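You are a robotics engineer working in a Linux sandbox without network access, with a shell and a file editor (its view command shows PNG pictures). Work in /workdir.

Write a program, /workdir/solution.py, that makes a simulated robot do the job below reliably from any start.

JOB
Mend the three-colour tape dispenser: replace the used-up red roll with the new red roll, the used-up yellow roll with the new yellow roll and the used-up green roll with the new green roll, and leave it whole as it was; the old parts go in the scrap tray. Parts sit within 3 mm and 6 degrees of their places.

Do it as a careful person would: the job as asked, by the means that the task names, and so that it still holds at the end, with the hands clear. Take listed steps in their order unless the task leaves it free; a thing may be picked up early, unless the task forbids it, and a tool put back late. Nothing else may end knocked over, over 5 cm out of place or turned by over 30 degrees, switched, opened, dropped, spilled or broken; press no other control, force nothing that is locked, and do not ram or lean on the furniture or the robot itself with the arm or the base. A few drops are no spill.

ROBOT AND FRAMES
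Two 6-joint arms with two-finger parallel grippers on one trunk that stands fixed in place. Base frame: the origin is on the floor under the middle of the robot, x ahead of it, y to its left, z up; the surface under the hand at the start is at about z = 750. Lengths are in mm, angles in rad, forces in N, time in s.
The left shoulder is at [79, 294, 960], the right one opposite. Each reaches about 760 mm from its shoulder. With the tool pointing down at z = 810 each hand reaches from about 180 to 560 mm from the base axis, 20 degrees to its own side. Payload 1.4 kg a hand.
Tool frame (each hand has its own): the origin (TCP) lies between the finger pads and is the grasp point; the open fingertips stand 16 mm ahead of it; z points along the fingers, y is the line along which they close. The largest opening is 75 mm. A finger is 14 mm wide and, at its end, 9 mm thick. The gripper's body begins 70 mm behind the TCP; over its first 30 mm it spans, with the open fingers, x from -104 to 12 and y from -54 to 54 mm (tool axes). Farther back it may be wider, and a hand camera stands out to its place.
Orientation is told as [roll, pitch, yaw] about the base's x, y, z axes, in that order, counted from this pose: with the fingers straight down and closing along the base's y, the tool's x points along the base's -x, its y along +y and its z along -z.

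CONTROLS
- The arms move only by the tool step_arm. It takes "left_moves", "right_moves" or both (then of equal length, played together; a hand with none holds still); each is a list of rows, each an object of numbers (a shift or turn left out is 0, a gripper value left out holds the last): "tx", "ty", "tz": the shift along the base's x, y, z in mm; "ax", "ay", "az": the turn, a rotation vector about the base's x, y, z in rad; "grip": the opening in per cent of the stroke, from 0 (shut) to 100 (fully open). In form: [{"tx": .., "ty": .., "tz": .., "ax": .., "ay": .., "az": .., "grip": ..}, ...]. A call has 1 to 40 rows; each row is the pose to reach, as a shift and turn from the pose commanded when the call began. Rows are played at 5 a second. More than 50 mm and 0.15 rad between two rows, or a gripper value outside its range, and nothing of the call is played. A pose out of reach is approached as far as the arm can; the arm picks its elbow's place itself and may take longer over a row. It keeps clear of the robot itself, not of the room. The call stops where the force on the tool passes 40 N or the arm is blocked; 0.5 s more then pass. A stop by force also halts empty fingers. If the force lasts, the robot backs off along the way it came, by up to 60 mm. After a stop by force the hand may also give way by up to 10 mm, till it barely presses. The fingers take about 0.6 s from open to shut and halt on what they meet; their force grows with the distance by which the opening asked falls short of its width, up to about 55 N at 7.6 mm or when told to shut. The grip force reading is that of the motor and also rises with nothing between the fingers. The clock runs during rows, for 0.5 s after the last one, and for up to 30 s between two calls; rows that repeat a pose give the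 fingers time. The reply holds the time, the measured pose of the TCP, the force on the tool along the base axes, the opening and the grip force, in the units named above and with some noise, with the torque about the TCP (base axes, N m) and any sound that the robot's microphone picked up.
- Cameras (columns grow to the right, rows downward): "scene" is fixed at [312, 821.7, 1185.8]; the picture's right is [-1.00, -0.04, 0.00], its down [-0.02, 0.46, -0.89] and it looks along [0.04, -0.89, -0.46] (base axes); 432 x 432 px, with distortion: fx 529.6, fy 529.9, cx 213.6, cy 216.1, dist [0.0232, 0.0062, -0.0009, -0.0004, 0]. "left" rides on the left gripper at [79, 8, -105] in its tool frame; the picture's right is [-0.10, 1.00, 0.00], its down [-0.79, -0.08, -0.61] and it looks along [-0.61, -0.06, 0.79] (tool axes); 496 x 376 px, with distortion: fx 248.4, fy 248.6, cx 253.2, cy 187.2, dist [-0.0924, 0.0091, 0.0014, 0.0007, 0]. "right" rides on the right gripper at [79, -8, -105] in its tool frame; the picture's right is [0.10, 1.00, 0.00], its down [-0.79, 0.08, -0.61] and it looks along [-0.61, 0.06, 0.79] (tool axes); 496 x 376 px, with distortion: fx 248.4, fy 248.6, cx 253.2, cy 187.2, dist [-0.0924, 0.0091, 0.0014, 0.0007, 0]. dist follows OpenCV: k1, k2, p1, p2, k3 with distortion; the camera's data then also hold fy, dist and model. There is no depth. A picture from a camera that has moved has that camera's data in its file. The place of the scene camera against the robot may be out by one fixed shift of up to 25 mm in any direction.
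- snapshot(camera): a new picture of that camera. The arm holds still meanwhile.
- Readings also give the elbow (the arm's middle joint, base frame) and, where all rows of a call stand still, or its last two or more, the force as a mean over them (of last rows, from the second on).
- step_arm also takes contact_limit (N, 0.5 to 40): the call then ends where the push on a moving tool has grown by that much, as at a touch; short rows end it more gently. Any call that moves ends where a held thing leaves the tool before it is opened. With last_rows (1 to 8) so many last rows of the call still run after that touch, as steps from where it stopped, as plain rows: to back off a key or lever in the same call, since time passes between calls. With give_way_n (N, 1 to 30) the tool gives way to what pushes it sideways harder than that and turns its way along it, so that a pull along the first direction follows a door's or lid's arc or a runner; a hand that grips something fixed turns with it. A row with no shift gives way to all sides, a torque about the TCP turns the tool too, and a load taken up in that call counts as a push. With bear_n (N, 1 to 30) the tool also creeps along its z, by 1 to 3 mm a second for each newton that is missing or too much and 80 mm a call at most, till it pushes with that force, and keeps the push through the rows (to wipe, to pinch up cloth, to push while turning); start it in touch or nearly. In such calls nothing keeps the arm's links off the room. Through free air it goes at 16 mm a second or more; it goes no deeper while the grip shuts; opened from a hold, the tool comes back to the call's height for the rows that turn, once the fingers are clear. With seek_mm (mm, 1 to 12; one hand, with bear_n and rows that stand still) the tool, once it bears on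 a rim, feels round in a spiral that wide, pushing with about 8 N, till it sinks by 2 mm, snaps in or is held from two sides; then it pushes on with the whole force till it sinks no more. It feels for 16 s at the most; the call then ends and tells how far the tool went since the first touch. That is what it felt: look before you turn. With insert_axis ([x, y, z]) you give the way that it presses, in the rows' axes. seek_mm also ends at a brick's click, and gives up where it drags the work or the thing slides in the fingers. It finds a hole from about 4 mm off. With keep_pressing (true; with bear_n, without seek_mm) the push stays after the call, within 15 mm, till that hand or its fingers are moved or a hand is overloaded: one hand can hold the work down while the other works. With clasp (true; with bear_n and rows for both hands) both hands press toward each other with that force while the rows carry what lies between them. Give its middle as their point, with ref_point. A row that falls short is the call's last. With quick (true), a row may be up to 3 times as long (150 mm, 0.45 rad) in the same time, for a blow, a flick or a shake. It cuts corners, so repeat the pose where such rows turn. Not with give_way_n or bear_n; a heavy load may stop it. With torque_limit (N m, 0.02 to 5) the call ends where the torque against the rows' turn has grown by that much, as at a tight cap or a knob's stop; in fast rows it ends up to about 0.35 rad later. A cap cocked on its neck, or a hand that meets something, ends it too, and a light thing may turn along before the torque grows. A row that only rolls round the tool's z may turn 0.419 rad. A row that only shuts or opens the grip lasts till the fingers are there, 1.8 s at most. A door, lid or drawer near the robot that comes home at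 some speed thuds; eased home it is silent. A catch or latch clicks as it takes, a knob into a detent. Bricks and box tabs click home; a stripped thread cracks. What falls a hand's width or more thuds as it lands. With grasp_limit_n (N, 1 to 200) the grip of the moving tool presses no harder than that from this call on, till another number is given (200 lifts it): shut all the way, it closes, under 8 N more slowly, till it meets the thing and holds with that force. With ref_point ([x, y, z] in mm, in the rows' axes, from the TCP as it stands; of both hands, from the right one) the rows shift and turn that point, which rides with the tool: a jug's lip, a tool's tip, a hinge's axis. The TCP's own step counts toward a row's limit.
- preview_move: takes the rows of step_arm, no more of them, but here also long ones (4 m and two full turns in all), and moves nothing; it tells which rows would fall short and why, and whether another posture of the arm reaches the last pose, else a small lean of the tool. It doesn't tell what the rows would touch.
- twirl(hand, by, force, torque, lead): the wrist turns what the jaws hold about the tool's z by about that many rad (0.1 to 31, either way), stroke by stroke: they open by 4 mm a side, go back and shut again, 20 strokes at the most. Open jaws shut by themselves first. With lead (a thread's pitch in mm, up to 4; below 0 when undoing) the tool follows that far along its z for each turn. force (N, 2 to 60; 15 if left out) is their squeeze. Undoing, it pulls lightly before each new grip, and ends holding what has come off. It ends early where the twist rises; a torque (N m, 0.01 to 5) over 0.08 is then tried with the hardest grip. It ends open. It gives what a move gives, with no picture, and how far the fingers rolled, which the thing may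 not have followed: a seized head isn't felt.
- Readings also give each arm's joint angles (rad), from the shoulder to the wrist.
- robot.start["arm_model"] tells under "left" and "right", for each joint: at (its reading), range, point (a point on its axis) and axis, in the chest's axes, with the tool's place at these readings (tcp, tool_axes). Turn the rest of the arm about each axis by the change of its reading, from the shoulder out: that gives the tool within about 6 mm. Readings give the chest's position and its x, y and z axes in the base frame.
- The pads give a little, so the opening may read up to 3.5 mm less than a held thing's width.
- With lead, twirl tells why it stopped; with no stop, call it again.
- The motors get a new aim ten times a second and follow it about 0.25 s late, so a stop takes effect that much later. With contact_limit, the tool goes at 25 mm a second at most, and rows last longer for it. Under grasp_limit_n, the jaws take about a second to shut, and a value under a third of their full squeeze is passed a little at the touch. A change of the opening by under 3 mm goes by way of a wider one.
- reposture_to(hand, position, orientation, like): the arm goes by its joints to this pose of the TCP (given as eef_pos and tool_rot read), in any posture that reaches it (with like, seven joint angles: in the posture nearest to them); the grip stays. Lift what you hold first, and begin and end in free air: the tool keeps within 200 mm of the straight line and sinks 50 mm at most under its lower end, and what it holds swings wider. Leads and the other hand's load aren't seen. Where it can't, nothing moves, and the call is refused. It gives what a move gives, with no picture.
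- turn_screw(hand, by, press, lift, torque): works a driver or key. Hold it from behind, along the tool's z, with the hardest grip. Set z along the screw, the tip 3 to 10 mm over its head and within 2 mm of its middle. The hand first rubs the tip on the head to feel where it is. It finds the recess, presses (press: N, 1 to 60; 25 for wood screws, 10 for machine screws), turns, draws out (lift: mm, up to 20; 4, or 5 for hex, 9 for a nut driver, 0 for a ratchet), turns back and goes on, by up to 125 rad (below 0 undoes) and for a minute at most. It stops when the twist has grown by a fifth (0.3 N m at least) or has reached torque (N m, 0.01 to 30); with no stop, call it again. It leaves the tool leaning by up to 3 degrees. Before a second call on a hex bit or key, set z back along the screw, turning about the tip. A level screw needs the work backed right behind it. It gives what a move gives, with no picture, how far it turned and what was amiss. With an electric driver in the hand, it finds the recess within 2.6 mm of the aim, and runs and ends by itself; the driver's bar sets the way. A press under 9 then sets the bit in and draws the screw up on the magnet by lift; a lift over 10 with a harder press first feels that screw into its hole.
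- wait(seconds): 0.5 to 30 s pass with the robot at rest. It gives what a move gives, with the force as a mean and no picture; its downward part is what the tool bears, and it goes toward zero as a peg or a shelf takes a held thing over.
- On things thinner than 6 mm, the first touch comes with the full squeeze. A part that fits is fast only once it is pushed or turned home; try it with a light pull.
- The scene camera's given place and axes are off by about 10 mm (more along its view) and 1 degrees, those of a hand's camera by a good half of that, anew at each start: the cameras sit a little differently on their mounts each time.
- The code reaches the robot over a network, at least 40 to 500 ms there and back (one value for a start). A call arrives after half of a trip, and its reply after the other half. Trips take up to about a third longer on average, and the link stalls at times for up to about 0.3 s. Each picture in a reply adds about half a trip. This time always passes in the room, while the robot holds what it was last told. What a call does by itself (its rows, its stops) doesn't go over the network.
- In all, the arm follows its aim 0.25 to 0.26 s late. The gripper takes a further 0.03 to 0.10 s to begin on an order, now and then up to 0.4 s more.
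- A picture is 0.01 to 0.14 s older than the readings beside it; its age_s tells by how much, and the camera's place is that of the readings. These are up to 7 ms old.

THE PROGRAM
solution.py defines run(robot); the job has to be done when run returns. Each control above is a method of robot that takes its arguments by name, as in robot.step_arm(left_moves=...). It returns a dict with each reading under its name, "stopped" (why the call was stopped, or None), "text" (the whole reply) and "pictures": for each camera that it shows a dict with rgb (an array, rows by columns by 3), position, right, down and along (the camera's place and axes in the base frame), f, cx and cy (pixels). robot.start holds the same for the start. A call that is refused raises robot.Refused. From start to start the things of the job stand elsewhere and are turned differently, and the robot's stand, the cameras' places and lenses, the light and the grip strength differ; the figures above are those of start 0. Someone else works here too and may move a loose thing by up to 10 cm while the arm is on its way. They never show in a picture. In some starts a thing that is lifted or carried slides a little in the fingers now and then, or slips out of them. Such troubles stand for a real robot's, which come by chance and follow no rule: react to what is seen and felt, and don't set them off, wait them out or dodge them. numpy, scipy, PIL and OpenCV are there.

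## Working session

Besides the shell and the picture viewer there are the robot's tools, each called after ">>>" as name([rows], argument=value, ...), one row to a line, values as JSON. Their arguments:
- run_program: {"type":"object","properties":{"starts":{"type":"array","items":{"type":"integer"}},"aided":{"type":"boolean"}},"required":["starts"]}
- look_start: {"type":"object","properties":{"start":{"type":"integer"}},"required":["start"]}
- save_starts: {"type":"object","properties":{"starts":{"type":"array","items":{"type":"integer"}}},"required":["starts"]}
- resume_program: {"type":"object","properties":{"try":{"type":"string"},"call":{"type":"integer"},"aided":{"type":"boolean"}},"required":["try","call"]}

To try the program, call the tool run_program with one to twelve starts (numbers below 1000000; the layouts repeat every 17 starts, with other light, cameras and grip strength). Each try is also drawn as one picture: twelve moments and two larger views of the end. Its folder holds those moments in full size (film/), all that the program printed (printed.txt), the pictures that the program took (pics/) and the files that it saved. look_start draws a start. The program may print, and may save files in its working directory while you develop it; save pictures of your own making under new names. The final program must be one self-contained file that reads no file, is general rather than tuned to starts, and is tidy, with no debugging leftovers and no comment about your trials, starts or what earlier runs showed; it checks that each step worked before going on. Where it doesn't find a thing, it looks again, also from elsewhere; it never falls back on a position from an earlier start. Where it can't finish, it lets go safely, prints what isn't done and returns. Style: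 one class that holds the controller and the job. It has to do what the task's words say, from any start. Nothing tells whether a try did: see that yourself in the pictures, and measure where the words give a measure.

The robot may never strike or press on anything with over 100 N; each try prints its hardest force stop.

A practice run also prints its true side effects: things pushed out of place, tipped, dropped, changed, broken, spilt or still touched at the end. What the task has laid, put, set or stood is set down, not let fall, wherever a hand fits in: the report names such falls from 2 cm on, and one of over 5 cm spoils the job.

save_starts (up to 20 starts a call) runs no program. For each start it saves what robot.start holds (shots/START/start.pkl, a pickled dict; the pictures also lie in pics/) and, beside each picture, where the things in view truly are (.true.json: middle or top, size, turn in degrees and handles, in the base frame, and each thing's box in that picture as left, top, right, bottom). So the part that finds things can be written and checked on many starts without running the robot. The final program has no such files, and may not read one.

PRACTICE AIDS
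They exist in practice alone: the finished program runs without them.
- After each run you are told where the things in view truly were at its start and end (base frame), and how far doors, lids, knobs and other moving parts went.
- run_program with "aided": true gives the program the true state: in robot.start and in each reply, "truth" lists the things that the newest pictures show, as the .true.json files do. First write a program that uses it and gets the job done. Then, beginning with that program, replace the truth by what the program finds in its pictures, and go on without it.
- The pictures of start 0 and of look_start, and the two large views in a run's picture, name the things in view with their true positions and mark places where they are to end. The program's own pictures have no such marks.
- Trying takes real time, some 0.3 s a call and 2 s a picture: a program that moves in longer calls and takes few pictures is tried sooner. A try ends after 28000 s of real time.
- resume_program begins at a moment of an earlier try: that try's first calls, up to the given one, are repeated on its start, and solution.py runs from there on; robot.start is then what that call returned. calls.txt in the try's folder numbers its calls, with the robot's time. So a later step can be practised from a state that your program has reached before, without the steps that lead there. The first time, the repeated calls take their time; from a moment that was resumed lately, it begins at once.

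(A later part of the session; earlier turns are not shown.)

View /workdir/v/m.jpg

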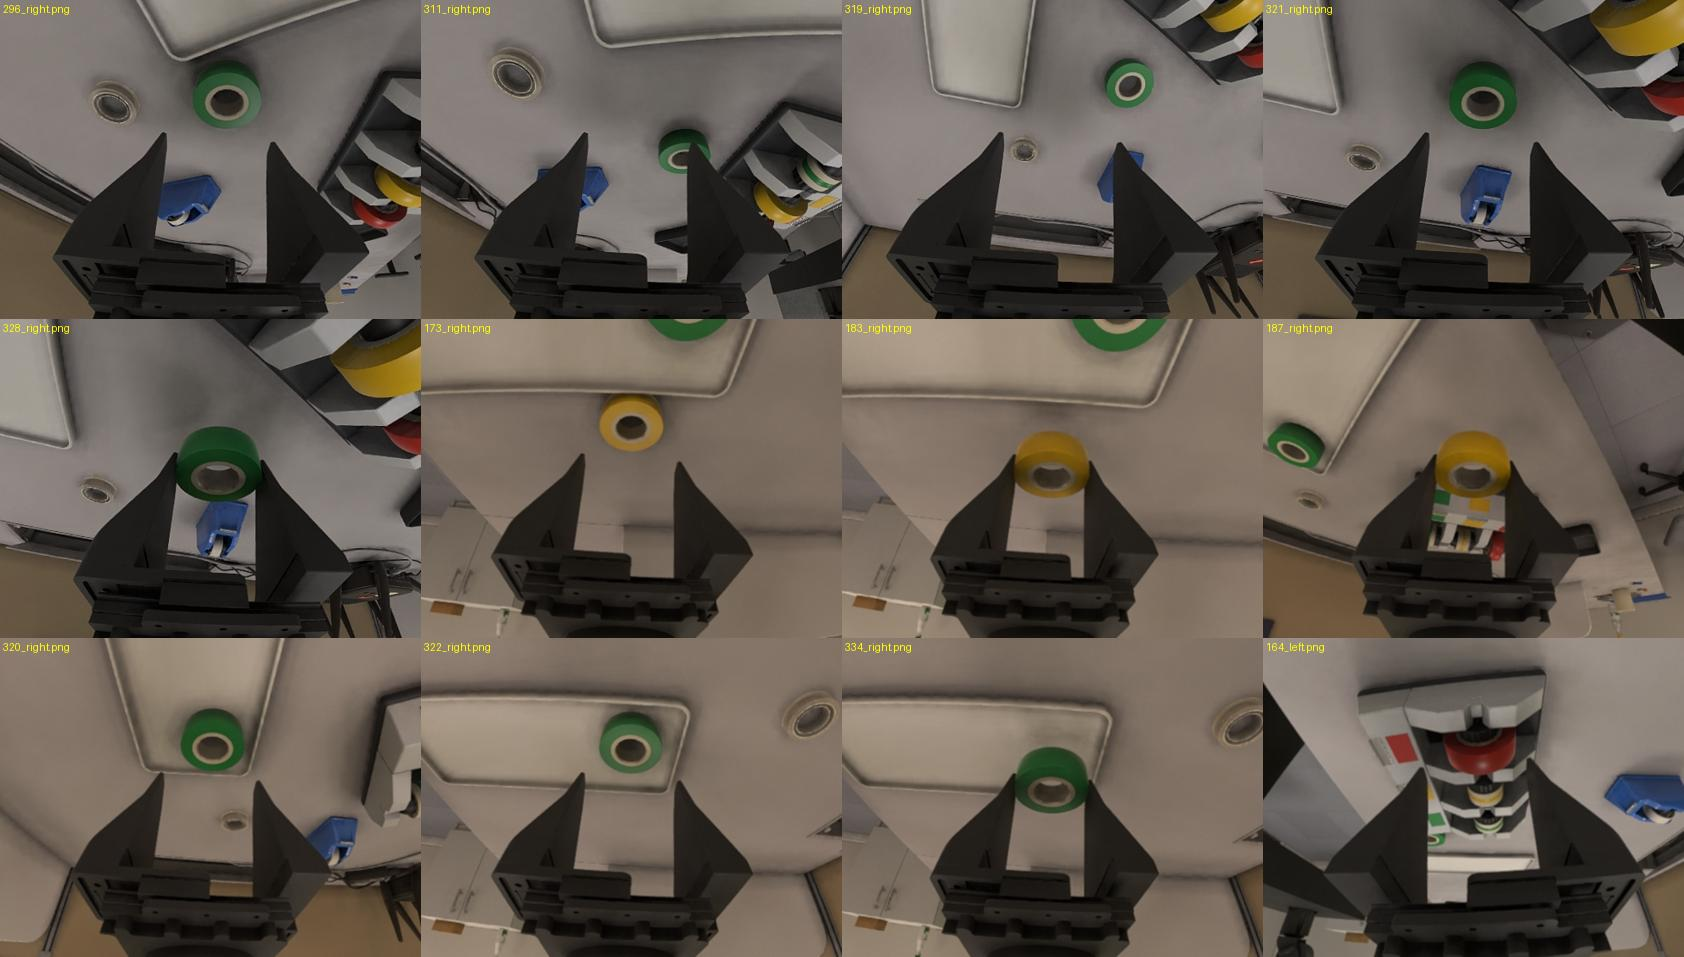

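>>> run_program(starts=[272,273,274,275,276,277,278,279,280,281,65537,731000], aided=false)

```text
start 272: the program ran to its end; ended at 686 s after 372 calls; force stops 0; side effects: none; picture: runs/048_start272/film.png
truly, at the start (base frame, mm): three-colour tape dispenser middle [370.0, 90.0, 778.0], turned -143.0 degrees; ribbed spindle middle [427.0, 104.0, 795.0], turned -147.0 degrees; ribbed spindle middle [384.0, 72.0, 795.0], turned -147.0 degrees; ribbed spindle middle [341.0, 39.0, 795.0], turned -147.0 degrees; red roll middle [572.0, -43.0, 759.0], turned -55.0 degrees; yellow roll middle [265.0, -298.0, 759.0], turned 68.0 degrees; green roll middle [370.0, -93.0, 759.0], turned 177.0 degrees; used-up red roll middle [427.0, 104.0, 795.0], turned 38.0 degrees; used-up yellow roll middle [384.0, 72.0, 795.0], turned 38.0 degrees; used-up green roll middle [341.0, 39.0, 795.0], turned 38.0 degrees; scrap top [471.0, 338.0, 754.0], turned -86.0 degrees; scrap tray middle [471.0, 338.0, 762.0], turned -86.0 degrees; supply tray middle [471.0, -228.0, 756.0], turned -95.0 degrees; clear tape roll middle [601.0, -122.0, 756.0], turned -90.0 degrees; empty tape core middle [622.0, 33.0, 787.0], turned 100.0 degrees; tape spindle middle [622.0, 37.0, 787.0], turned 90.0 degrees
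truly, at the end (base frame, mm): three-colour tape dispenser middle [370.0, 90.0, 778.0], turned -143.0 degrees; ribbed spindle middle [427.0, 105.0, 795.0], turned 127.0 degrees; ribbed spindle middle [384.0, 73.0, 795.0], turned -53.0 degrees; ribbed spindle middle [341.0, 40.0, 795.0], turned 127.0 degrees; red roll middle [427.0, 105.0, 795.0], turned -53.0 degrees; yellow roll middle [384.0, 73.0, 795.0], turned 127.0 degrees; green roll middle [341.0, 40.0, 795.0], turned -53.0 degrees; used-up red roll middle [523.0, 346.0, 771.0], turned -86.0 degrees; used-up yellow roll middle [421.0, 340.0, 771.0], turned -86.0 degrees; used-up green roll middle [474.0, 344.0, 771.0], turned -86.0 degrees; scrap top [471.0, 338.0, 754.0], turned -86.0 degrees; scrap tray middle [471.0, 338.0, 762.0], turned -86.0 degrees; supply tray middle [471.0, -228.0, 756.0], turned -95.0 degrees; stapler arm middle [331.0, -701.0, 791.0], turned to -0.0 degrees (shut 0.0, open 9.0); stapler middle [330.0, -700.0, 766.0], turned -20.0 degrees; front right aerial middle [670.0, 403.0, 820.0], turned to -16.2 degrees (shut 0.0, open -75.0)
truly, parts that move: front right aerial turns from 0 (shut) to -75 (open) degrees: -16.2 at the start, -16.2 to -16.2 on the way, -16.2 at the end; stapler arm turns from 0 (shut) to 9 (open) degrees: -0 at the start, -0 to -0 on the way, -0 at the end; tape end slides from 0 (shut) to 90 (open) mm: 0 at the start, 0 to 0 on the way, 0 at the end; right aerial turns from 0 (shut) to -75 (open) degrees: -5.1 at the start, -5.1 to -5.1 on the way, -5.1 at the end
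The dispenser is mended.

start 273: the program ran to its end; ended at 656 s after 375 calls; force stops 0; side effects: none; picture: runs/048_start273/film.png
truly, at the start (base frame, mm): three-colour tape dispenser middle [326.0, -95.0, 778.0], turned -81.0 degrees; ribbed spindle middle [341.0, -38.0, 795.0], turned -86.0 degrees; ribbed spindle middle [349.0, -92.0, 795.0], turned -86.0 degrees; ribbed spindle middle [357.0, -145.0, 795.0], turned -86.0 degrees; red roll middle [493.0, -200.0, 759.0], turned 99.0 degrees; yellow roll middle [347.0, -333.0, 763.0], turned -116.0 degrees; green roll middle [370.0, -428.0, 759.0], turned -16.0 degrees; used-up red roll middle [341.0, -38.0, 795.0], turned 99.0 degrees; used-up yellow roll middle [349.0, -92.0, 795.0], turned 99.0 degrees; used-up green roll middle [357.0, -145.0, 795.0], turned 99.0 degrees; scrap top [422.0, 154.0, 754.0], turned -120.0 degrees; scrap tray middle [422.0, 154.0, 762.0], turned -120.0 degrees; supply tray middle [349.0, -346.0, 756.0], turned -90.0 degrees; clear tape roll middle [551.0, -272.0, 756.0], turned -90.0 degrees; empty tape core middle [572.0, -117.0, 787.0], turned 100.0 degrees; tape spindle middle [572.0, -113.0, 787.0], turned 90.0 degrees
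truly, at the end (base frame, mm): three-colour tape dispenser middle [327.0, -95.0, 778.0], turned -81.0 degrees; ribbed spindle middle [341.0, -37.0, 795.0], turned -171.0 degrees; ribbed spindle middle [349.0, -91.0, 795.0], turned -171.0 degrees; ribbed spindle middle [357.0, -144.0, 795.0], turned -170.0 degrees; red roll middle [341.0, -37.0, 795.0], turned 9.0 degrees; yellow roll middle [349.0, -91.0, 795.0], turned -171.0 degrees; green roll middle [357.0, -144.0, 795.0], turned 10.0 degrees; used-up red roll middle [466.0, 122.0, 771.0], turned 60.0 degrees; used-up yellow roll middle [374.0, 176.0, 771.0], turned 60.0 degrees; used-up green roll middle [418.0, 152.0, 771.0], turned 60.0 degrees; scrap top [422.0, 154.0, 754.0], turned -120.0 degrees; supply tray middle [349.0, -346.0, 756.0], turned -90.0 degrees; scrap tray middle [422.0, 154.0, 762.0], turned -120.0 degrees; tape end middle [527.0, -271.0, 756.0], slid to 0.0 (shut 0.0, open 90.0); clear tape roll middle [551.0, -272.0, 756.0], turned -90.0 degrees; router power plug middle [648.0, 423.0, 777.0], turned -99.0 degrees
truly, parts that move: front right aerial turns from 0 (shut) to -75 (open) degrees: -16.2 at the start, -16.2 to -16.2 on the way, -16.2 at the end; tape end slides from 0 (shut) to 90 (open) mm: 0 at the start, 0 to 0 on the way, 0 at the end; right aerial turns from 0 (shut) to -75 (open) degrees: -5.1 at the start, -5.1 to -5.1 on the way, -5.1 at the end; pairing button slides from 0 (shut) to 2 (open) mm: -0 at the start, -0 to -0 on the way, -0 at the end; wi-fi button slides from 0 (shut) to 2 (open) mm: -0 at the start, -0 to -0 on the way, -0 at the end
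The dispenser is mended.

start 274: the program ran to its end; ended at 617 s after 361 calls; force stops 0; side effects: none; picture: runs/048_start274/film.png
truly, at the start (base frame, mm): three-colour tape dispenser middle [349.0, 109.0, 778.0], turned -35.0 degrees; ribbed spindle middle [318.0, 159.0, 795.0], turned -40.0 degrees; ribbed spindle middle [362.0, 128.0, 795.0], turned -40.0 degrees; ribbed spindle middle [406.0, 96.0, 795.0], turned -40.0 degrees; red roll middle [395.0, -140.0, 763.0], turned -90.0 degrees; yellow roll middle [318.0, -145.0, 763.0], turned 103.0 degrees; green roll middle [354.0, -259.0, 759.0], turned 147.0 degrees; used-up red roll middle [318.0, 159.0, 795.0], turned 146.0 degrees; used-up yellow roll middle [362.0, 128.0, 795.0], turned 146.0 degrees; used-up green roll middle [406.0, 96.0, 795.0], turned 146.0 degrees; scrap top [486.0, 330.0, 754.0], turned -102.0 degrees; supply tray middle [395.0, -140.0, 756.0], turned -90.0 degrees; scrap tray middle [486.0, 330.0, 762.0], turned -102.0 degrees; tape spindle middle [622.0, 87.0, 787.0], turned 90.0 degrees; empty tape core middle [622.0, 83.0, 787.0], turned 100.0 degrees; tape dispenser middle [612.0, 87.0, 776.0], turned -90.0 degrees
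truly, at the end (base frame, mm): three-colour tape dispenser middle [349.0, 109.0, 778.0], turned -35.0 degrees; ribbed spindle middle [317.0, 159.0, 795.0], turned -124.0 degrees; ribbed spindle middle [362.0, 128.0, 795.0], turned 55.0 degrees; ribbed spindle middle [406.0, 97.0, 795.0], turned 56.0 degrees; red roll middle [317.0, 159.0, 795.0], turned 56.0 degrees; yellow roll middle [362.0, 128.0, 795.0], turned -125.0 degrees; green roll middle [406.0, 97.0, 795.0], turned 56.0 degrees; used-up red roll middle [537.0, 326.0, 771.0], turned -101.0 degrees; used-up yellow roll middle [436.0, 338.0, 771.0], turned 79.0 degrees; used-up green roll middle [486.0, 338.0, 771.0], turned -101.0 degrees; scrap top [486.0, 330.0, 754.0], turned -102.0 degrees; scrap tray middle [486.0, 330.0, 762.0], turned -102.0 degrees; stapler arm middle [331.0, -651.0, 791.0], turned to -0.0 degrees (shut 0.0, open 9.0); stapler middle [330.0, -650.0, 766.0], turned -20.0 degrees; supply tray middle [395.0, -140.0, 756.0], turned -90.0 degrees; highlighter middle [490.0, -650.0, 759.0], turned -10.0 degrees
truly, parts that move: front right aerial turns from 0 (shut) to -75 (open) degrees: -16.2 at the start, -16.2 to -16.2 on the way, -16.2 at the end; stapler arm turns from 0 (shut) to 9 (open) degrees: -0 at the start, -0 to -0 on the way, -0 at the end; tape end slides from 0 (shut) to 90 (open) mm: 0 at the start, 0 to 0 on the way, 0 at the end; right aerial turns from 0 (shut) to -75 (open) degrees: -5.1 at the start, -5.1 to -5.1 on the way, -5.1 at the end
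The dispenser is mended.

start 275: the program ran to its end; ended at 677 s after 407 calls; force stops 0; side effects: none; picture: runs/048_start275/film.png
truly, at the start (base frame, mm): three-colour tape dispenser middle [313.0, 83.0, 778.0], turned -93.0 degrees; ribbed spindle middle [339.0, 136.0, 795.0], turned -97.0 degrees; ribbed spindle middle [336.0, 82.0, 795.0], turned -97.0 degrees; ribbed spindle middle [334.0, 28.0, 795.0], turned -97.0 degrees; red roll middle [336.0, -65.0, 759.0], turned -174.0 degrees; yellow roll middle [541.0, 126.0, 759.0], turned 168.0 degrees; green roll middle [465.0, -294.0, 759.0], turned -32.0 degrees; used-up red roll middle [339.0, 136.0, 795.0], turned 88.0 degrees; used-up yellow roll middle [336.0, 82.0, 795.0], turned 88.0 degrees; used-up green roll middle [334.0, 28.0, 795.0], turned 88.0 degrees; scrap top [401.0, 344.0, 754.0], turned -95.0 degrees; scrap tray middle [401.0, 344.0, 762.0], turned -95.0 degrees; supply tray middle [395.0, -190.0, 756.0], turned -90.0 degrees; tape spindle middle [622.0, 37.0, 787.0], turned 90.0 degrees; empty tape core middle [622.0, 33.0, 787.0], turned 100.0 degrees; tape dispenser middle [612.0, 37.0, 776.0], turned -90.0 degrees
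truly, at the end (base frame, mm): three-colour tape dispenser middle [313.0, 83.0, 778.0], turned -93.0 degrees; ribbed spindle middle [337.0, 82.0, 795.0], turned 177.0 degrees; ribbed spindle middle [334.0, 28.0, 795.0], turned 178.0 degrees; yellow roll middle [337.0, 82.0, 795.0], turned -3.0 degrees; green roll middle [334.0, 28.0, 795.0], turned 178.0 degrees; used-up red roll middle [453.0, 346.0, 771.0], turned -95.0 degrees; used-up yellow roll middle [352.0, 346.0, 771.0], turned 85.0 degrees; used-up green roll middle [402.0, 350.0, 771.0], turned -95.0 degrees; scrap top [401.0, 344.0, 754.0], turned -95.0 degrees; scrap tray middle [401.0, 344.0, 762.0], turned -95.0 degrees; supply tray middle [395.0, -190.0, 756.0], turned -90.0 degrees; stapler arm middle [331.0, -701.0, 791.0], turned to -0.0 degrees (shut 0.0, open 9.0); stapler middle [330.0, -700.0, 766.0], turned -20.0 degrees; front right aerial middle [670.0, 403.0, 820.0], turned to -16.2 degrees (shut 0.0, open -75.0); highlighter middle [490.0, -700.0, 759.0], turned -10.0 degrees; network plug middle [676.0, 479.0, 779.0], turned -99.0 degrees
truly, parts that move: front right aerial turns from 0 (shut) to -75 (open) degrees: -16.2 at the start, -16.2 to -16.2 on the way, -16.2 at the end; stapler arm turns from 0 (shut) to 9 (open) degrees: -0 at the start, -0 to -0 on the way, -0 at the end; tape end slides from 0 (shut) to 90 (open) mm: 0 at the start, 0 to 0 on the way, 0 at the end; right aerial turns from 0 (shut) to -75 (open) degrees: -5.1 at the start, -5.1 to -5.1 on the way, -5.1 at the end; router power button slides from 0 (shut) to 2 (open) mm: -0 at the start, -0 to -0 on the way, -0 at the end
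The dispenser is mended.

start 276: the program ran to its end; ended at 761 s after 358 calls; force stops 0; side effects: none; picture: runs/048_start276/film.png
truly, at the start (base frame, mm): three-colour tape dispenser middle [434.0, 32.0, 778.0], turned -83.0 degrees; ribbed spindle middle [450.0, 88.0, 795.0], turned -87.0 degrees; ribbed spindle middle [457.0, 35.0, 795.0], turned -87.0 degrees; ribbed spindle middle [464.0, -19.0, 795.0], turned -87.0 degrees; red roll middle [499.0, -121.0, 759.0], turned -4.0 degrees; yellow roll middle [331.0, -157.0, 759.0], turned -103.0 degrees; green roll middle [377.0, -328.0, 759.0], turned -12.0 degrees; used-up red roll middle [450.0, 88.0, 795.0], turned 98.0 degrees; used-up yellow roll middle [457.0, 35.0, 795.0], turned 98.0 degrees; used-up green roll middle [464.0, -19.0, 795.0], turned 98.0 degrees; scrap top [367.0, 261.0, 754.0], turned -108.0 degrees; scrap tray middle [367.0, 261.0, 762.0], turned -108.0 degrees; supply tray middle [395.0, -240.0, 756.0], turned -90.0 degrees; clear tape roll middle [601.0, -172.0, 756.0], turned -90.0 degrees; empty tape core middle [622.0, -17.0, 787.0], turned 100.0 degrees; tape spindle middle [622.0, -13.0, 787.0], turned 90.0 degrees
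truly, at the end (base frame, mm): three-colour tape dispenser middle [434.0, 32.0, 778.0], turned -82.0 degrees; ribbed spindle middle [450.0, 89.0, 795.0], turned -172.0 degrees; ribbed spindle middle [457.0, 34.0, 795.0], turned 8.0 degrees; ribbed spindle middle [464.0, -19.0, 795.0], turned -172.0 degrees; red roll middle [450.0, 89.0, 795.0], turned -172.0 degrees; yellow roll middle [457.0, 34.0, 795.0], turned 8.0 degrees; green roll middle [464.0, -19.0, 795.0], turned -172.0 degrees; used-up red roll middle [416.0, 240.0, 771.0], turned 72.0 degrees; used-up green roll middle [359.0, 236.0, 771.0], turned 26.0 degrees; scrap top [367.0, 261.0, 754.0], turned -108.0 degrees; scrap tray middle [367.0, 261.0, 762.0], turned -108.0 degrees; supply tray middle [395.0, -240.0, 756.0], turned -90.0 degrees; stapler arm middle [331.0, -751.0, 791.0], turned to -0.0 degrees (shut 0.0, open 9.0); front right aerial middle [670.0, 353.0, 820.0], turned to -16.2 degrees (shut 0.0, open -75.0); stapler middle [330.0, -750.0, 766.0], turned -20.0 degrees; network plug middle [676.0, 429.0, 779.0], turned -99.0 degrees
truly, parts that move: front right aerial turns from 0 (shut) to -75 (open) degrees: -16.2 at the start, -16.2 to -16.2 on the way, -16.2 at the end; stapler arm turns from 0 (shut) to 9 (open) degrees: -0 at the start, -0 to -0 on the way, -0 at the end; tape end slides from 0 (shut) to 90 (open) mm: 0 at the start, 0 to 0 on the way, 0 at the end
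The dispenser is mended.

start 277: the program ran to its end; ended at 590 s after 354 calls; force stops 0; side effects: none; picture: runs/048_start277/film.png
truly, at the start (base frame, mm): three-colour tape dispenser middle [371.0, 147.0, 778.0], turned -145.0 degrees; ribbed spindle middle [429.0, 159.0, 795.0], turned -150.0 degrees; ribbed spindle middle [384.0, 128.0, 795.0], turned -150.0 degrees; ribbed spindle middle [340.0, 98.0, 795.0], turned -150.0 degrees; red roll middle [308.0, -262.0, 759.0], turned 74.0 degrees; yellow roll middle [492.0, -243.0, 759.0], turned -88.0 degrees; green roll middle [360.0, -116.0, 763.0], turned -103.0 degrees; used-up red roll middle [429.0, 159.0, 795.0], turned 35.0 degrees; used-up yellow roll middle [384.0, 128.0, 795.0], turned 35.0 degrees; used-up green roll middle [340.0, 98.0, 795.0], turned 35.0 degrees; scrap top [356.0, 364.0, 754.0], turned -102.0 degrees; scrap tray middle [356.0, 364.0, 762.0], turned -102.0 degrees; supply tray middle [407.0, -135.0, 756.0], turned -88.0 degrees; tape spindle middle [622.0, 87.0, 787.0], turned 90.0 degrees; empty tape core middle [622.0, 83.0, 787.0], turned 100.0 degrees; tape dispenser middle [612.0, 87.0, 776.0], turned -90.0 degrees
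truly, at the end (base frame, mm): three-colour tape dispenser middle [371.0, 147.0, 778.0], turned -145.0 degrees; ribbed spindle middle [429.0, 159.0, 795.0], turned 125.0 degrees; ribbed spindle middle [385.0, 128.0, 795.0], turned -55.0 degrees; ribbed spindle middle [341.0, 98.0, 795.0], turned -55.0 degrees; red roll middle [429.0, 159.0, 795.0], turned 125.0 degrees; yellow roll middle [385.0, 128.0, 795.0], turned -55.0 degrees; green roll middle [341.0, 98.0, 795.0], turned -55.0 degrees; used-up red roll middle [409.0, 357.0, 771.0], turned -102.0 degrees; used-up yellow roll middle [339.0, 399.0, 771.0], turned -57.0 degrees; used-up green roll middle [322.0, 347.0, 771.0], turned -12.0 degrees; scrap top [356.0, 364.0, 754.0], turned -102.0 degrees; scrap tray middle [356.0, 364.0, 762.0], turned -102.0 degrees; stapler arm middle [331.0, -651.0, 791.0], turned to -0.0 degrees (shut 0.0, open 9.0); stapler middle [330.0, -650.0, 766.0], turned -20.0 degrees; supply tray middle [407.0, -135.0, 756.0], turned -88.0 degrees; highlighter middle [490.0, -650.0, 759.0], turned -10.0 degrees
truly, parts that move: front right aerial turns from 0 (shut) to -75 (open) degrees: -16.2 at the start, -16.2 to -16.2 on the way, -16.2 at the end; stapler arm turns from 0 (shut) to 9 (open) degrees: -0 at the start, -0 to -0 on the way, -0 at the end; tape end slides from 0 (shut) to 90 (open) mm: 0 at the start, 0 to 0 on the way, 0 at the end; right aerial turns from 0 (shut) to -75 (open) degrees: -5.1 at the start, -5.1 to -5.1 on the way, -5.1 at the end
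The dispenser is mended.

start 278: the program ran to its end; ended at 624 s after 376 calls; force stops 0; side effects: none; picture: runs/048_start278/film.png
truly, at the start (base frame, mm): three-colour tape dispenser middle [322.0, -61.0, 778.0], turned -74.0 degrees; ribbed spindle middle [329.0, -2.0, 795.0], turned -78.0 degrees; ribbed spindle middle [344.0, -54.0, 795.0], turned -78.0 degrees; ribbed spindle middle [359.0, -106.0, 795.0], turned -78.0 degrees; red roll middle [186.0, -455.0, 759.0], turned 172.0 degrees; yellow roll middle [328.0, -231.0, 759.0], turned -40.0 degrees; green roll middle [429.0, -230.0, 759.0], turned 2.0 degrees; used-up red roll middle [329.0, -2.0, 795.0], turned 107.0 degrees; used-up yellow roll middle [344.0, -54.0, 795.0], turned 107.0 degrees; used-up green roll middle [359.0, -106.0, 795.0], turned 107.0 degrees; scrap top [355.0, 173.0, 754.0], turned -81.0 degrees; supply tray middle [295.0, -340.0, 756.0], turned -90.0 degrees; scrap tray middle [355.0, 173.0, 762.0], turned -81.0 degrees; clear tape roll middle [501.0, -272.0, 756.0], turned -90.0 degrees; empty tape core middle [522.0, -117.0, 787.0], turned 100.0 degrees; tape spindle middle [522.0, -113.0, 787.0], turned 90.0 degrees
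truly, at the end (base frame, mm): three-colour tape dispenser middle [322.0, -61.0, 778.0], turned -74.0 degrees; ribbed spindle middle [329.0, -2.0, 795.0], turned -163.0 degrees; ribbed spindle middle [344.0, -55.0, 795.0], turned -164.0 degrees; ribbed spindle middle [359.0, -107.0, 795.0], turned -163.0 degrees; red roll middle [329.0, -2.0, 795.0], turned 17.0 degrees; yellow roll middle [344.0, -55.0, 795.0], turned -164.0 degrees; green roll middle [359.0, -107.0, 795.0], turned -163.0 degrees; used-up red roll middle [407.0, 180.0, 771.0], turned 100.0 degrees; used-up yellow roll middle [336.0, 147.0, 771.0], turned -125.0 degrees; used-up green roll middle [329.0, 194.0, 771.0], turned -170.0 degrees; scrap top [355.0, 173.0, 754.0], turned -81.0 degrees; supply tray middle [295.0, -340.0, 756.0], turned -90.0 degrees; scrap tray middle [355.0, 173.0, 762.0], turned -81.0 degrees; clear tape roll middle [501.0, -272.0, 756.0], turned -90.0 degrees; front right aerial middle [570.0, 253.0, 820.0], turned to -16.2 degrees (shut 0.0, open -75.0); empty tape core middle [522.0, -117.0, 787.0], turned 100.0 degrees
truly, parts that move: front right aerial turns from 0 (shut) to -75 (open) degrees: -16.2 at the start, -16.2 to -16.2 on the way, -16.2 at the end; tape end slides from 0 (shut) to 90 (open) mm: 0 at the start, 0 to 0 on the way, 0 at the end; right aerial turns from 0 (shut) to -75 (open) degrees: -5.1 at the start, -5.1 to -5.1 on the way, -5.1 at the end; wi-fi button slides from 0 (shut) to 2 (open) mm: -0 at the start, -0 to -0 on the way, -0 at the end; pairing button slides from 0 (shut) to 2 (open) mm: -0 at the start, -0 to -0 on the way, -0 at the end
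The dispenser is mended.

start 279: the program ran to its end; ended at 715 s after 378 calls; force stops 0; side effects: none; picture: runs/048_start279/film.png
truly, at the start (base frame, mm): three-colour tape dispenser middle [435.0, 107.0, 778.0], turned -131.0 degrees; ribbed spindle middle [488.0, 133.0, 795.0], turned -135.0 degrees; ribbed spindle middle [453.0, 92.0, 795.0], turned -135.0 degrees; ribbed spindle middle [417.0, 51.0, 795.0], turned -135.0 degrees; red roll middle [486.0, -102.0, 763.0], turned -160.0 degrees; yellow roll middle [393.0, -76.0, 763.0], turned 178.0 degrees; green roll middle [313.0, -188.0, 759.0], turned 158.0 degrees; used-up red roll middle [488.0, 133.0, 795.0], turned 50.0 degrees; used-up yellow roll middle [453.0, 92.0, 795.0], turned 50.0 degrees; used-up green roll middle [417.0, 51.0, 795.0], turned 50.0 degrees; scrap top [497.0, 326.0, 754.0], turned -79.0 degrees; supply tray middle [445.0, -90.0, 756.0], turned -90.0 degrees; scrap tray middle [497.0, 326.0, 762.0], turned -79.0 degrees; clear tape roll middle [651.0, -22.0, 756.0], turned -90.0 degrees; tape spindle middle [672.0, 137.0, 787.0], turned 90.0 degrees; empty tape core middle [672.0, 133.0, 787.0], turned 100.0 degrees
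truly, at the end (base frame, mm): three-colour tape dispenser middle [435.0, 107.0, 778.0], turned -131.0 degrees; ribbed spindle middle [489.0, 133.0, 795.0], turned -41.0 degrees; ribbed spindle middle [453.0, 92.0, 795.0], turned -41.0 degrees; ribbed spindle middle [418.0, 51.0, 795.0], turned -41.0 degrees; red roll middle [489.0, 133.0, 795.0], turned -41.0 degrees; yellow roll middle [453.0, 92.0, 795.0], turned -41.0 degrees; green roll middle [418.0, 51.0, 795.0], turned 139.0 degrees; used-up red roll middle [546.0, 342.0, 771.0], turned -79.0 degrees; used-up yellow roll middle [447.0, 324.0, 771.0], turned -79.0 degrees; used-up green roll middle [496.0, 332.0, 771.0], turned -79.0 degrees; scrap top [497.0, 326.0, 754.0], turned -79.0 degrees; stapler arm middle [381.0, -601.0, 791.0], turned to -0.0 degrees (shut 0.0, open 9.0); scrap tray middle [497.0, 326.0, 762.0], turned -79.0 degrees; stapler middle [380.0, -600.0, 766.0], turned -20.0 degrees; highlighter middle [540.0, -600.0, 759.0], turned -10.0 degrees; supply tray middle [445.0, -90.0, 756.0], turned -90.0 degrees
truly, parts that move: stapler arm turns from 0 (shut) to 9 (open) degrees: -0 at the start, -0 to -0 on the way, -0 at the end; tape end slides from 0 (shut) to 90 (open) mm: 0 at the start, 0 to 0 on the way, 0 at the end; right aerial turns from 0 (shut) to -75 (open) degrees: -5.1 at the start, -5.1 to -5.1 on the way, -5.1 at the end; front right aerial turns from 0 (shut) to -75 (open) degrees: -16.2 at the start, -16.2 to -16.2 on the way, -16.2 at the end
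the new green roll is caught on an edge
The dispenser is mended.

start 280: the program ran to its end; ended at 621 s after 370 calls; force stops 0; side effects: none; picture: runs/048_start280/film.png
truly, at the start (base frame, mm): three-colour tape dispenser middle [368.0, -16.0, 778.0], turned -83.0 degrees; ribbed spindle middle [385.0, 41.0, 795.0], turned -88.0 degrees; ribbed spindle middle [391.0, -13.0, 795.0], turned -88.0 degrees; ribbed spindle middle [397.0, -67.0, 795.0], turned -88.0 degrees; red roll middle [509.0, -103.0, 759.0], turned 161.0 degrees; yellow roll middle [281.0, -198.0, 759.0], turned -76.0 degrees; green roll middle [294.0, -375.0, 759.0], turned -82.0 degrees; used-up red roll middle [385.0, 41.0, 795.0], turned 97.0 degrees; used-up yellow roll middle [391.0, -13.0, 795.0], turned 97.0 degrees; used-up green roll middle [397.0, -67.0, 795.0], turned 97.0 degrees; scrap top [381.0, 207.0, 754.0], turned -98.0 degrees; scrap tray middle [381.0, 207.0, 762.0], turned -98.0 degrees; supply tray middle [395.0, -290.0, 756.0], turned -90.0 degrees; clear tape roll middle [601.0, -222.0, 756.0], turned -90.0 degrees; empty tape core middle [622.0, -67.0, 787.0], turned 100.0 degrees; tape dispenser middle [612.0, -63.0, 776.0], turned -90.0 degrees
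truly, at the end (base frame, mm): three-colour tape dispenser middle [368.0, -16.0, 778.0], turned -83.0 degrees; ribbed spindle middle [385.0, 41.0, 795.0], turned -173.0 degrees; ribbed spindle middle [391.0, -12.0, 795.0], turned 7.0 degrees; ribbed spindle middle [397.0, -66.0, 795.0], turned -173.0 degrees; red roll middle [385.0, 41.0, 795.0], turned 7.0 degrees; yellow roll middle [391.0, -12.0, 795.0], turned 7.0 degrees; green roll middle [397.0, -66.0, 795.0], turned -173.0 degrees; used-up red roll middle [431.0, 194.0, 771.0], turned 81.0 degrees; used-up yellow roll middle [354.0, 215.0, 771.0], turned -99.0 degrees; used-up green roll middle [327.0, 185.0, 771.0], turned 126.0 degrees; scrap top [380.0, 207.0, 754.0], turned -98.0 degrees; supply tray middle [395.0, -290.0, 756.0], turned -90.0 degrees; scrap tray middle [380.0, 207.0, 762.0], turned -98.0 degrees; tape end middle [577.0, -221.0, 756.0], slid to 0.0 (shut 0.0, open 90.0); clear tape roll middle [601.0, -222.0, 756.0], turned -90.0 degrees; stapler arm middle [331.0, -801.0, 791.0], turned to -0.0 degrees (shut 0.0, open 9.0)
truly, parts that move: front right aerial turns from 0 (shut) to -75 (open) degrees: -16.2 at the start, -16.2 to -16.2 on the way, -16.2 at the end; stapler arm turns from 0 (shut) to 9 (open) degrees: -0 at the start, -0 to -0 on the way, -0 at the end; tape end slides from 0 (shut) to 90 (open) mm: 0 at the start, 0 to 0 on the way, 0 at the end
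The dispenser is mended.

start 281: the program ran to its end; ended at 750 s after 393 calls; force stops 0; side effects: none; picture: runs/048_start281/film.png
truly, at the start (base frame, mm): three-colour tape dispenser middle [451.0, 85.0, 778.0], turned -84.0 degrees; ribbed spindle middle [468.0, 142.0, 795.0], turned -89.0 degrees; ribbed spindle middle [474.0, 88.0, 795.0], turned -89.0 degrees; ribbed spindle middle [479.0, 34.0, 795.0], turned -89.0 degrees; red roll middle [539.0, -361.0, 759.0], turned -7.0 degrees; yellow roll middle [406.0, -114.0, 759.0], turned -170.0 degrees; green roll middle [624.0, -100.0, 759.0], turned 116.0 degrees; used-up red roll middle [468.0, 142.0, 795.0], turned 97.0 degrees; used-up yellow roll middle [474.0, 88.0, 795.0], turned 97.0 degrees; used-up green roll middle [479.0, 34.0, 795.0], turned 97.0 degrees; scrap top [459.0, 300.0, 754.0], turned -59.0 degrees; scrap tray middle [459.0, 300.0, 762.0], turned -59.0 degrees; supply tray middle [495.0, -240.0, 756.0], turned -90.0 degrees; stapler arm middle [431.0, -751.0, 791.0], turned to -0.0 degrees (shut 0.0, open 9.0); stapler middle [430.0, -750.0, 766.0], turned -20.0 degrees
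truly, at the end (base frame, mm): three-colour tape dispenser middle [451.0, 85.0, 778.0], turned -84.0 degrees; ribbed spindle middle [469.0, 142.0, 795.0], turned -174.0 degrees; ribbed spindle middle [474.0, 88.0, 795.0], turned -174.0 degrees; ribbed spindle middle [479.0, 35.0, 795.0], turned 6.0 degrees; red roll middle [469.0, 142.0, 795.0], turned -174.0 degrees; yellow roll middle [474.0, 88.0, 795.0], turned 6.0 degrees; green roll middle [479.0, 35.0, 795.0], turned -174.0 degrees; used-up red roll middle [501.0, 331.0, 771.0], turned -59.0 degrees; used-up yellow roll middle [414.0, 278.0, 771.0], turned -59.0 degrees; used-up green roll middle [476.0, 285.0, 771.0], turned -104.0 degrees; scrap top [459.0, 300.0, 754.0], turned -59.0 degrees; scrap tray middle [459.0, 300.0, 762.0], turned -59.0 degrees; supply tray middle [495.0, -240.0, 756.0], turned -90.0 degrees; stapler arm middle [431.0, -751.0, 791.0], turned to -0.0 degrees (shut 0.0, open 9.0)
truly, parts that move: stapler arm turns from 0 (shut) to 9 (open) degrees: -0 at the start, -0 to -0 on the way, -0 at the end; front right aerial turns from 0 (shut) to -75 (open) degrees: -16.2 at the start, -16.2 to -16.2 on the way, -16.2 at the end; right aerial turns from 0 (shut) to -75 (open) degrees: -5.1 at the start, -5.1 to -5.1 on the way, -5.1 at the end; tape end slides from 0 (shut) to 90 (open) mm: 0 at the start, 0 to 0 on the way, 0 at the end
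the new green roll is not where it was
The dispenser is mended.

start 65537: the program ran to its end; ended at 682 s after 395 calls; force stops 0; side effects: none; picture: runs/048_start65537/film.png
truly, at the start (base frame, mm): three-colour tape dispenser middle [349.0, 109.0, 778.0], turned -35.0 degrees; ribbed spindle middle [318.0, 159.0, 795.0], turned -40.0 degrees; ribbed spindle middle [362.0, 128.0, 795.0], turned -40.0 degrees; ribbed spindle middle [406.0, 96.0, 795.0], turned -40.0 degrees; red roll middle [395.0, -140.0, 763.0], turned -90.0 degrees; yellow roll middle [318.0, -145.0, 763.0], turned 103.0 degrees; green roll middle [354.0, -259.0, 759.0], turned 147.0 degrees; used-up red roll middle [318.0, 159.0, 795.0], turned 146.0 degrees; used-up yellow roll middle [362.0, 128.0, 795.0], turned 146.0 degrees; used-up green roll middle [406.0, 96.0, 795.0], turned 146.0 degrees; scrap top [486.0, 330.0, 754.0], turned -102.0 degrees; scrap tray middle [486.0, 330.0, 762.0], turned -102.0 degrees; supply tray middle [395.0, -140.0, 756.0], turned -90.0 degrees; tape spindle middle [622.0, 87.0, 787.0], turned 90.0 degrees; empty tape core middle [622.0, 83.0, 787.0], turned 100.0 degrees; tape dispenser middle [612.0, 87.0, 776.0], turned -90.0 degrees
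truly, at the end (base frame, mm): three-colour tape dispenser middle [349.0, 109.0, 778.0], turned -35.0 degrees; ribbed spindle middle [318.0, 160.0, 795.0], turned 55.0 degrees; ribbed spindle middle [362.0, 128.0, 795.0], turned -125.0 degrees; ribbed spindle middle [406.0, 97.0, 795.0], turned 56.0 degrees; red roll middle [318.0, 160.0, 795.0], turned 55.0 degrees; yellow roll middle [362.0, 128.0, 795.0], turned -125.0 degrees; green roll middle [406.0, 97.0, 795.0], turned 56.0 degrees; used-up red roll middle [442.0, 335.0, 771.0], turned 78.0 degrees; used-up yellow roll middle [538.0, 318.0, 771.0], turned 79.0 degrees; used-up green roll middle [491.0, 358.0, 771.0], turned -57.0 degrees; scrap top [486.0, 331.0, 754.0], turned -102.0 degrees; scrap tray middle [486.0, 331.0, 762.0], turned -102.0 degrees; stapler arm middle [331.0, -651.0, 791.0], turned to -0.0 degrees (shut 0.0, open 9.0); stapler middle [330.0, -650.0, 766.0], turned -20.0 degrees; supply tray middle [395.0, -140.0, 756.0], turned -90.0 degrees; highlighter middle [490.0, -650.0, 759.0], turned -10.0 degrees
truly, parts that move: front right aerial turns from 0 (shut) to -75 (open) degrees: -16.2 at the start, -16.2 to -16.2 on the way, -16.2 at the end; tape end slides from 0 (shut) to 90 (open) mm: 0 at the start, 0 to 0 on the way, 0 at the end; stapler arm turns from 0 (shut) to 9 (open) degrees: -0 at the start, -0 to -0 on the way, -0 at the end; right aerial turns from 0 (shut) to -75 (open) degrees: -5.1 at the start, -5.1 to -5.1 on the way, -5.1 at the end
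the used-up red roll has moved in the left hand
the used-up yellow roll has moved in the left hand
The dispenser is mended.

start 731000: the program ran to its end; ended at 672 s after 383 calls; force stops 0; side effects: none; picture: runs/048_start731000/film.png
truly, at the start (base frame, mm): three-colour tape dispenser middle [370.0, 90.0, 778.0], turned -143.0 degrees; ribbed spindle middle [427.0, 105.0, 795.0], turned -147.0 degrees; ribbed spindle middle [384.0, 72.0, 795.0], turned -147.0 degrees; ribbed spindle middle [341.0, 40.0, 795.0], turned -147.0 degrees; red roll middle [572.0, -43.0, 759.0], turned -55.0 degrees; yellow roll middle [265.0, -298.0, 759.0], turned 68.0 degrees; green roll middle [370.0, -93.0, 759.0], turned 177.0 degrees; used-up red roll middle [427.0, 105.0, 795.0], turned 38.0 degrees; used-up yellow roll middle [384.0, 72.0, 795.0], turned 38.0 degrees; used-up green roll middle [341.0, 40.0, 795.0], turned 38.0 degrees; scrap top [471.0, 338.0, 754.0], turned -86.0 degrees; scrap tray middle [471.0, 338.0, 762.0], turned -86.0 degrees; supply tray middle [471.0, -228.0, 756.0], turned -95.0 degrees; tape spindle middle [622.0, 37.0, 787.0], turned 90.0 degrees; empty tape core middle [622.0, 34.0, 787.0], turned 100.0 degrees; tape dispenser middle [612.0, 37.0, 776.0], turned -90.0 degrees
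truly, at the end (base frame, mm): three-colour tape dispenser middle [370.0, 90.0, 778.0], turned -143.0 degrees; ribbed spindle middle [427.0, 104.0, 795.0], turned 127.0 degrees; ribbed spindle middle [384.0, 71.0, 795.0], turned 127.0 degrees; ribbed spindle middle [342.0, 40.0, 795.0], turned 127.0 degrees; red roll middle [427.0, 104.0, 795.0], turned -53.0 degrees; yellow roll middle [384.0, 71.0, 795.0], turned -53.0 degrees; green roll middle [342.0, 40.0, 795.0], turned -53.0 degrees; used-up red roll middle [525.0, 345.0, 771.0], turned -86.0 degrees; used-up yellow roll middle [439.0, 341.0, 771.0], turned -86.0 degrees; used-up green roll middle [496.0, 317.0, 771.0], turned -41.0 degrees; scrap top [471.0, 338.0, 754.0], turned -86.0 degrees; scrap tray middle [471.0, 338.0, 762.0], turned -86.0 degrees; supply tray middle [471.0, -228.0, 756.0], turned -95.0 degrees; stapler arm middle [331.0, -700.0, 791.0], turned to -0.0 degrees (shut 0.0, open 9.0); stapler middle [330.0, -700.0, 766.0], turned -20.0 degrees; front right aerial middle [670.0, 403.0, 820.0], turned to -16.2 degrees (shut 0.0, open -75.0)
truly, parts that move: tape end slides from 0 (shut) to 90 (open) mm: 0 at the start, 0 to 0 on the way, 0 at the end; front right aerial turns from 0 (shut) to -75 (open) degrees: -16.2 at the start, -16.2 to -16.2 on the way, -16.2 at the end; stapler arm turns from 0 (shut) to 9 (open) degrees: -0 at the start, -0 to -0 on the way, -0 at the end; right aerial turns from 0 (shut) to -75 (open) degrees: -5.1 at the start, -5.1 to -5.1 on the way, -5.1 at the end; router power button slides from 0 (shut) to 2 (open) mm: -0 at the start, -0 to -0 on the way, -0 at the end
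the place in the scrap tray is taken
The dispenser is mended.
```

```bash
cd /workdir; cmp solution.py old/solution_047.py && echo same; ls runs/048_start275 runs/048_start276; ls runs/048_start275/pics | tr '\n' ' '; echo; ls runs/048_start276/pics | tr '\n' ' '; echo; cat runs/048_start275/printed.txt | tail -40; cat runs/048_start276/printed.txt | tail -40
```

```text
same
runs/048_start275:
calls.txt
film
film.png
pics
printed.txt
solution.py

runs/048_start276:
calls.txt
film
film.png
pics
printed.txt
solution.py
000_left.json 000_left.png 000_right.json 000_right.png 000_scene.json 000_scene.png 005_right.json 005_right.png 008_right.json 008_right.png 012_right.json 012_right.png 014_right.json 014_right.png 017_right.json 017_right.png 020_left.json 020_left.png 022_left.json 022_left.png 025_left.json 025_left.png 027_left.json 027_left.png 031_left.json 031_left.png 034_left.json 034_left.png 042_left.json 042_left.png 046_left.json 046_left.png 049_right.json 049_right.png 052_right.json 052_right.png 065_left.json 065_left.png 071_left.json 071_left.png 079_left.json 079_left.png 083_right.json 083_right.png 086_right.json 086_right.png 099_right.json 099_right.png 107_right.json 107_right.png 109_right.json 109_right.png 112_left.json 112_left.png 115_left.json 115_left.png 124_left.json 124_left.png 126_right.json 126_right.png 130_right.json 130_right.png 137_left.json 137_left.png 142_left.json 142_left.png 145_left.json 145_left.png 159_left.json 159_left.png 163_left.json 163_left.png 165_left.json 165_left.png 173_left.json 173_left.png 175_left.json 175_left.png 184_left.json 184_left.png 195_left.json 195_left.png 198_left.json 198_left.png 200_right.json 200_right.png 204_right.json 204_right.png 215_left.json 215_left.png 219_left.json 219_left.png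 226_left.json 226_left.png 231_right.json 231_right.png 234_right.json 234_right.png 246_right.json 246_right.png 256_right.json 256_right.png 258_right.json 258_right.png 261_left.json 261_left.png 264_left.json 264_left.png 273_left.json 273_left.png 276_right.json 276_right.png 279_right.json 279_right.png 286_left.json 286_left.png 290_left.json 290_left.png 294_left.json 294_left.png 307_left.json 307_left.png 311_right.json 311_right.png 313_right.json 313_right.png 323_right.json 323_right.png 325_right.json 325_right.png 335_left.json 335_left.png 345_left.json 345_left.png 349_left.json 349_left.png 351_right.json 351_right.png 354_right.json 354_right.png 363_left.json 363_left.png 367_left.json 367_left.png 374_left.json 374_left.png 377_right.json 377_right.png 380_right.json 380_right.png 392_right.json 392_right.png 400_right.json 400_right.png 402_right.json 402_right.png 404_left.json 404_left.png 407_left.json 407_left.png 416_left.json 416_left.png 418_right.json 418_right.png 421_right.json 421_right.png 428_left.json 428_left.png 433_left.json 433_left.png 436_left.json 436_left.png 449_left.json 449_left.png 
000_left.json 000_left.png 000_right.json 000_right.png 000_scene.json 000_scene.png 004_right.json 004_right.png 006_right.json 006_right.png 010_right.json 010_right.png 013_right.json 013_right.png 015_right.json 015_right.png 019_left.json 019_left.png 021_left.json 021_left.png 024_left.json 024_left.png 028_left.json 028_left.png 030_left.json 030_left.png 033_left.json 033_left.png 043_left.json 043_left.png 047_left.json 047_left.png 050_right.json 050_right.png 053_right.json 053_right.png 066_left.json 066_left.png 070_left.json 070_left.png 078_left.json 078_left.png 082_right.json 082_right.png 086_right.json 086_right.png 099_right.json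 099_right.png 107_right.json 107_right.png 109_right.json 109_right.png 112_left.json 112_left.png 115_left.json 115_left.png 124_left.json 124_left.png 128_right.json 128_right.png 131_right.json 131_right.png 137_left.json 137_left.png 144_left.json 144_left.png 147_left.json 147_left.png 161_left.json 161_left.png 165_left.json 165_left.png 172_left.json 172_left.png 176_left.json 176_left.png 178_right.json 178_right.png 181_right.json 181_right.png 191_left.json 191_left.png 195_left.json 195_left.png 202_left.json 202_left.png 206_right.json 206_right.png 209_right.json 209_right.png 221_right.json 221_right.png 231_right.json 231_right.png 234_right.json 234_right.png 236_left.json 236_left.png 239_left.json 239_left.png 249_left.json 249_left.png 251_right.json 251_right.png 254_right.json 254_right.png 261_left.json 261_left.png 266_left.json 266_left.png 269_left.json 269_left.png 283_left.json 283_left.png 286_left.json 286_left.png 293_left.json 293_left.png 297_left.json 297_left.png 299_right.json 299_right.png 302_right.json 302_right.png 312_left.json 312_left.png 316_left.json 316_left.png 323_left.json 323_left.png 327_right.json 327_right.png 330_right.json 330_right.png 341_right.json 341_right.png 349_right.json 349_right.png 352_right.json 352_right.png 354_left.json 354_left.png 357_left.json 357_left.png 366_left.json 366_left.png 368_right.json 368_right.png 371_right.json 371_right.png 380_left.json 380_left.png 385_left.json 385_left.png 388_left.json 388_left.png 401_left.json 401_left.png 
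The dispenser is mended.
The dispenser is mended.
```

```bash
cd /workdir; cat mont.py; ls runs/048_start275/film runs/048_start276/film; P=runs/048_start275/pics; python3 mont.py v/m275.jpg 3 1 $P/159_left.png $P/163_left.png $P/165_left.png $P/173_left.png $P/307_left.png $P/449_left.png; P=runs/048_start276/pics; python3 mont.py v/m276.jpg 3 1 $P/078_left.png $P/202_left.png $P/316_left.png $P/323_left.png $P/388_left.png $P/401_left.png
```

```text
import sys
from PIL import Image, ImageDraw
def mont(files,out,cols=2,scale=1.0,crop=None,labels=None):
    ims=[Image.open(f).convert('RGB') if isinstance(f,str) else Image.fromarray(f) for f in files]
    if crop: ims=[i.crop(crop) for i in ims]
    ims=[i.resize((int(i.width*scale),int(i.height*scale)),Image.BICUBIC) for i in ims]
    w=max(i.width for i in ims);h=max(i.height for i in ims)
    W=Image.new('RGB',(w*cols,h*((len(ims)+cols-1)//cols)))
    for k,i in enumerate(ims):
        lab=labels[k] if labels else (files[k].split('/')[-1] if isinstance(files[k],str) else str(k))
        ImageDraw.Draw(i).text((3,3),lab,fill=(255,255,0))
        W.paste(i,((k%cols)*w,(k//cols)*h))
    W.save(out)
if __name__=='__main__':
    out,cols,scale=sys.argv[1],int(sys.argv[2]),float(sys.argv[3])
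    fs=sys.argv[4:]; crop=None
    if ',' in fs[0]: crop=tuple(map(int,fs[0].split(','))); fs=fs[1:]
    mont(fs,out,cols,scale,crop)
runs/048_start275/film:
00_0s.png
01_27s.png
02_72s.png
03_101s.png
04_138s.png
05_174s.png
06_226s.png
07_284s.png
08_359s.png
09_447s.png
10_557s.png
11_677s.png

runs/048_start276/film:
00_0s.png
01_31s.png
02_78s.png
03_108s.png
04_144s.png
05_180s.png
06_244s.png
07_310s.png
08_392s.png
09_496s.png
10_622s.png
11_761s.png
```

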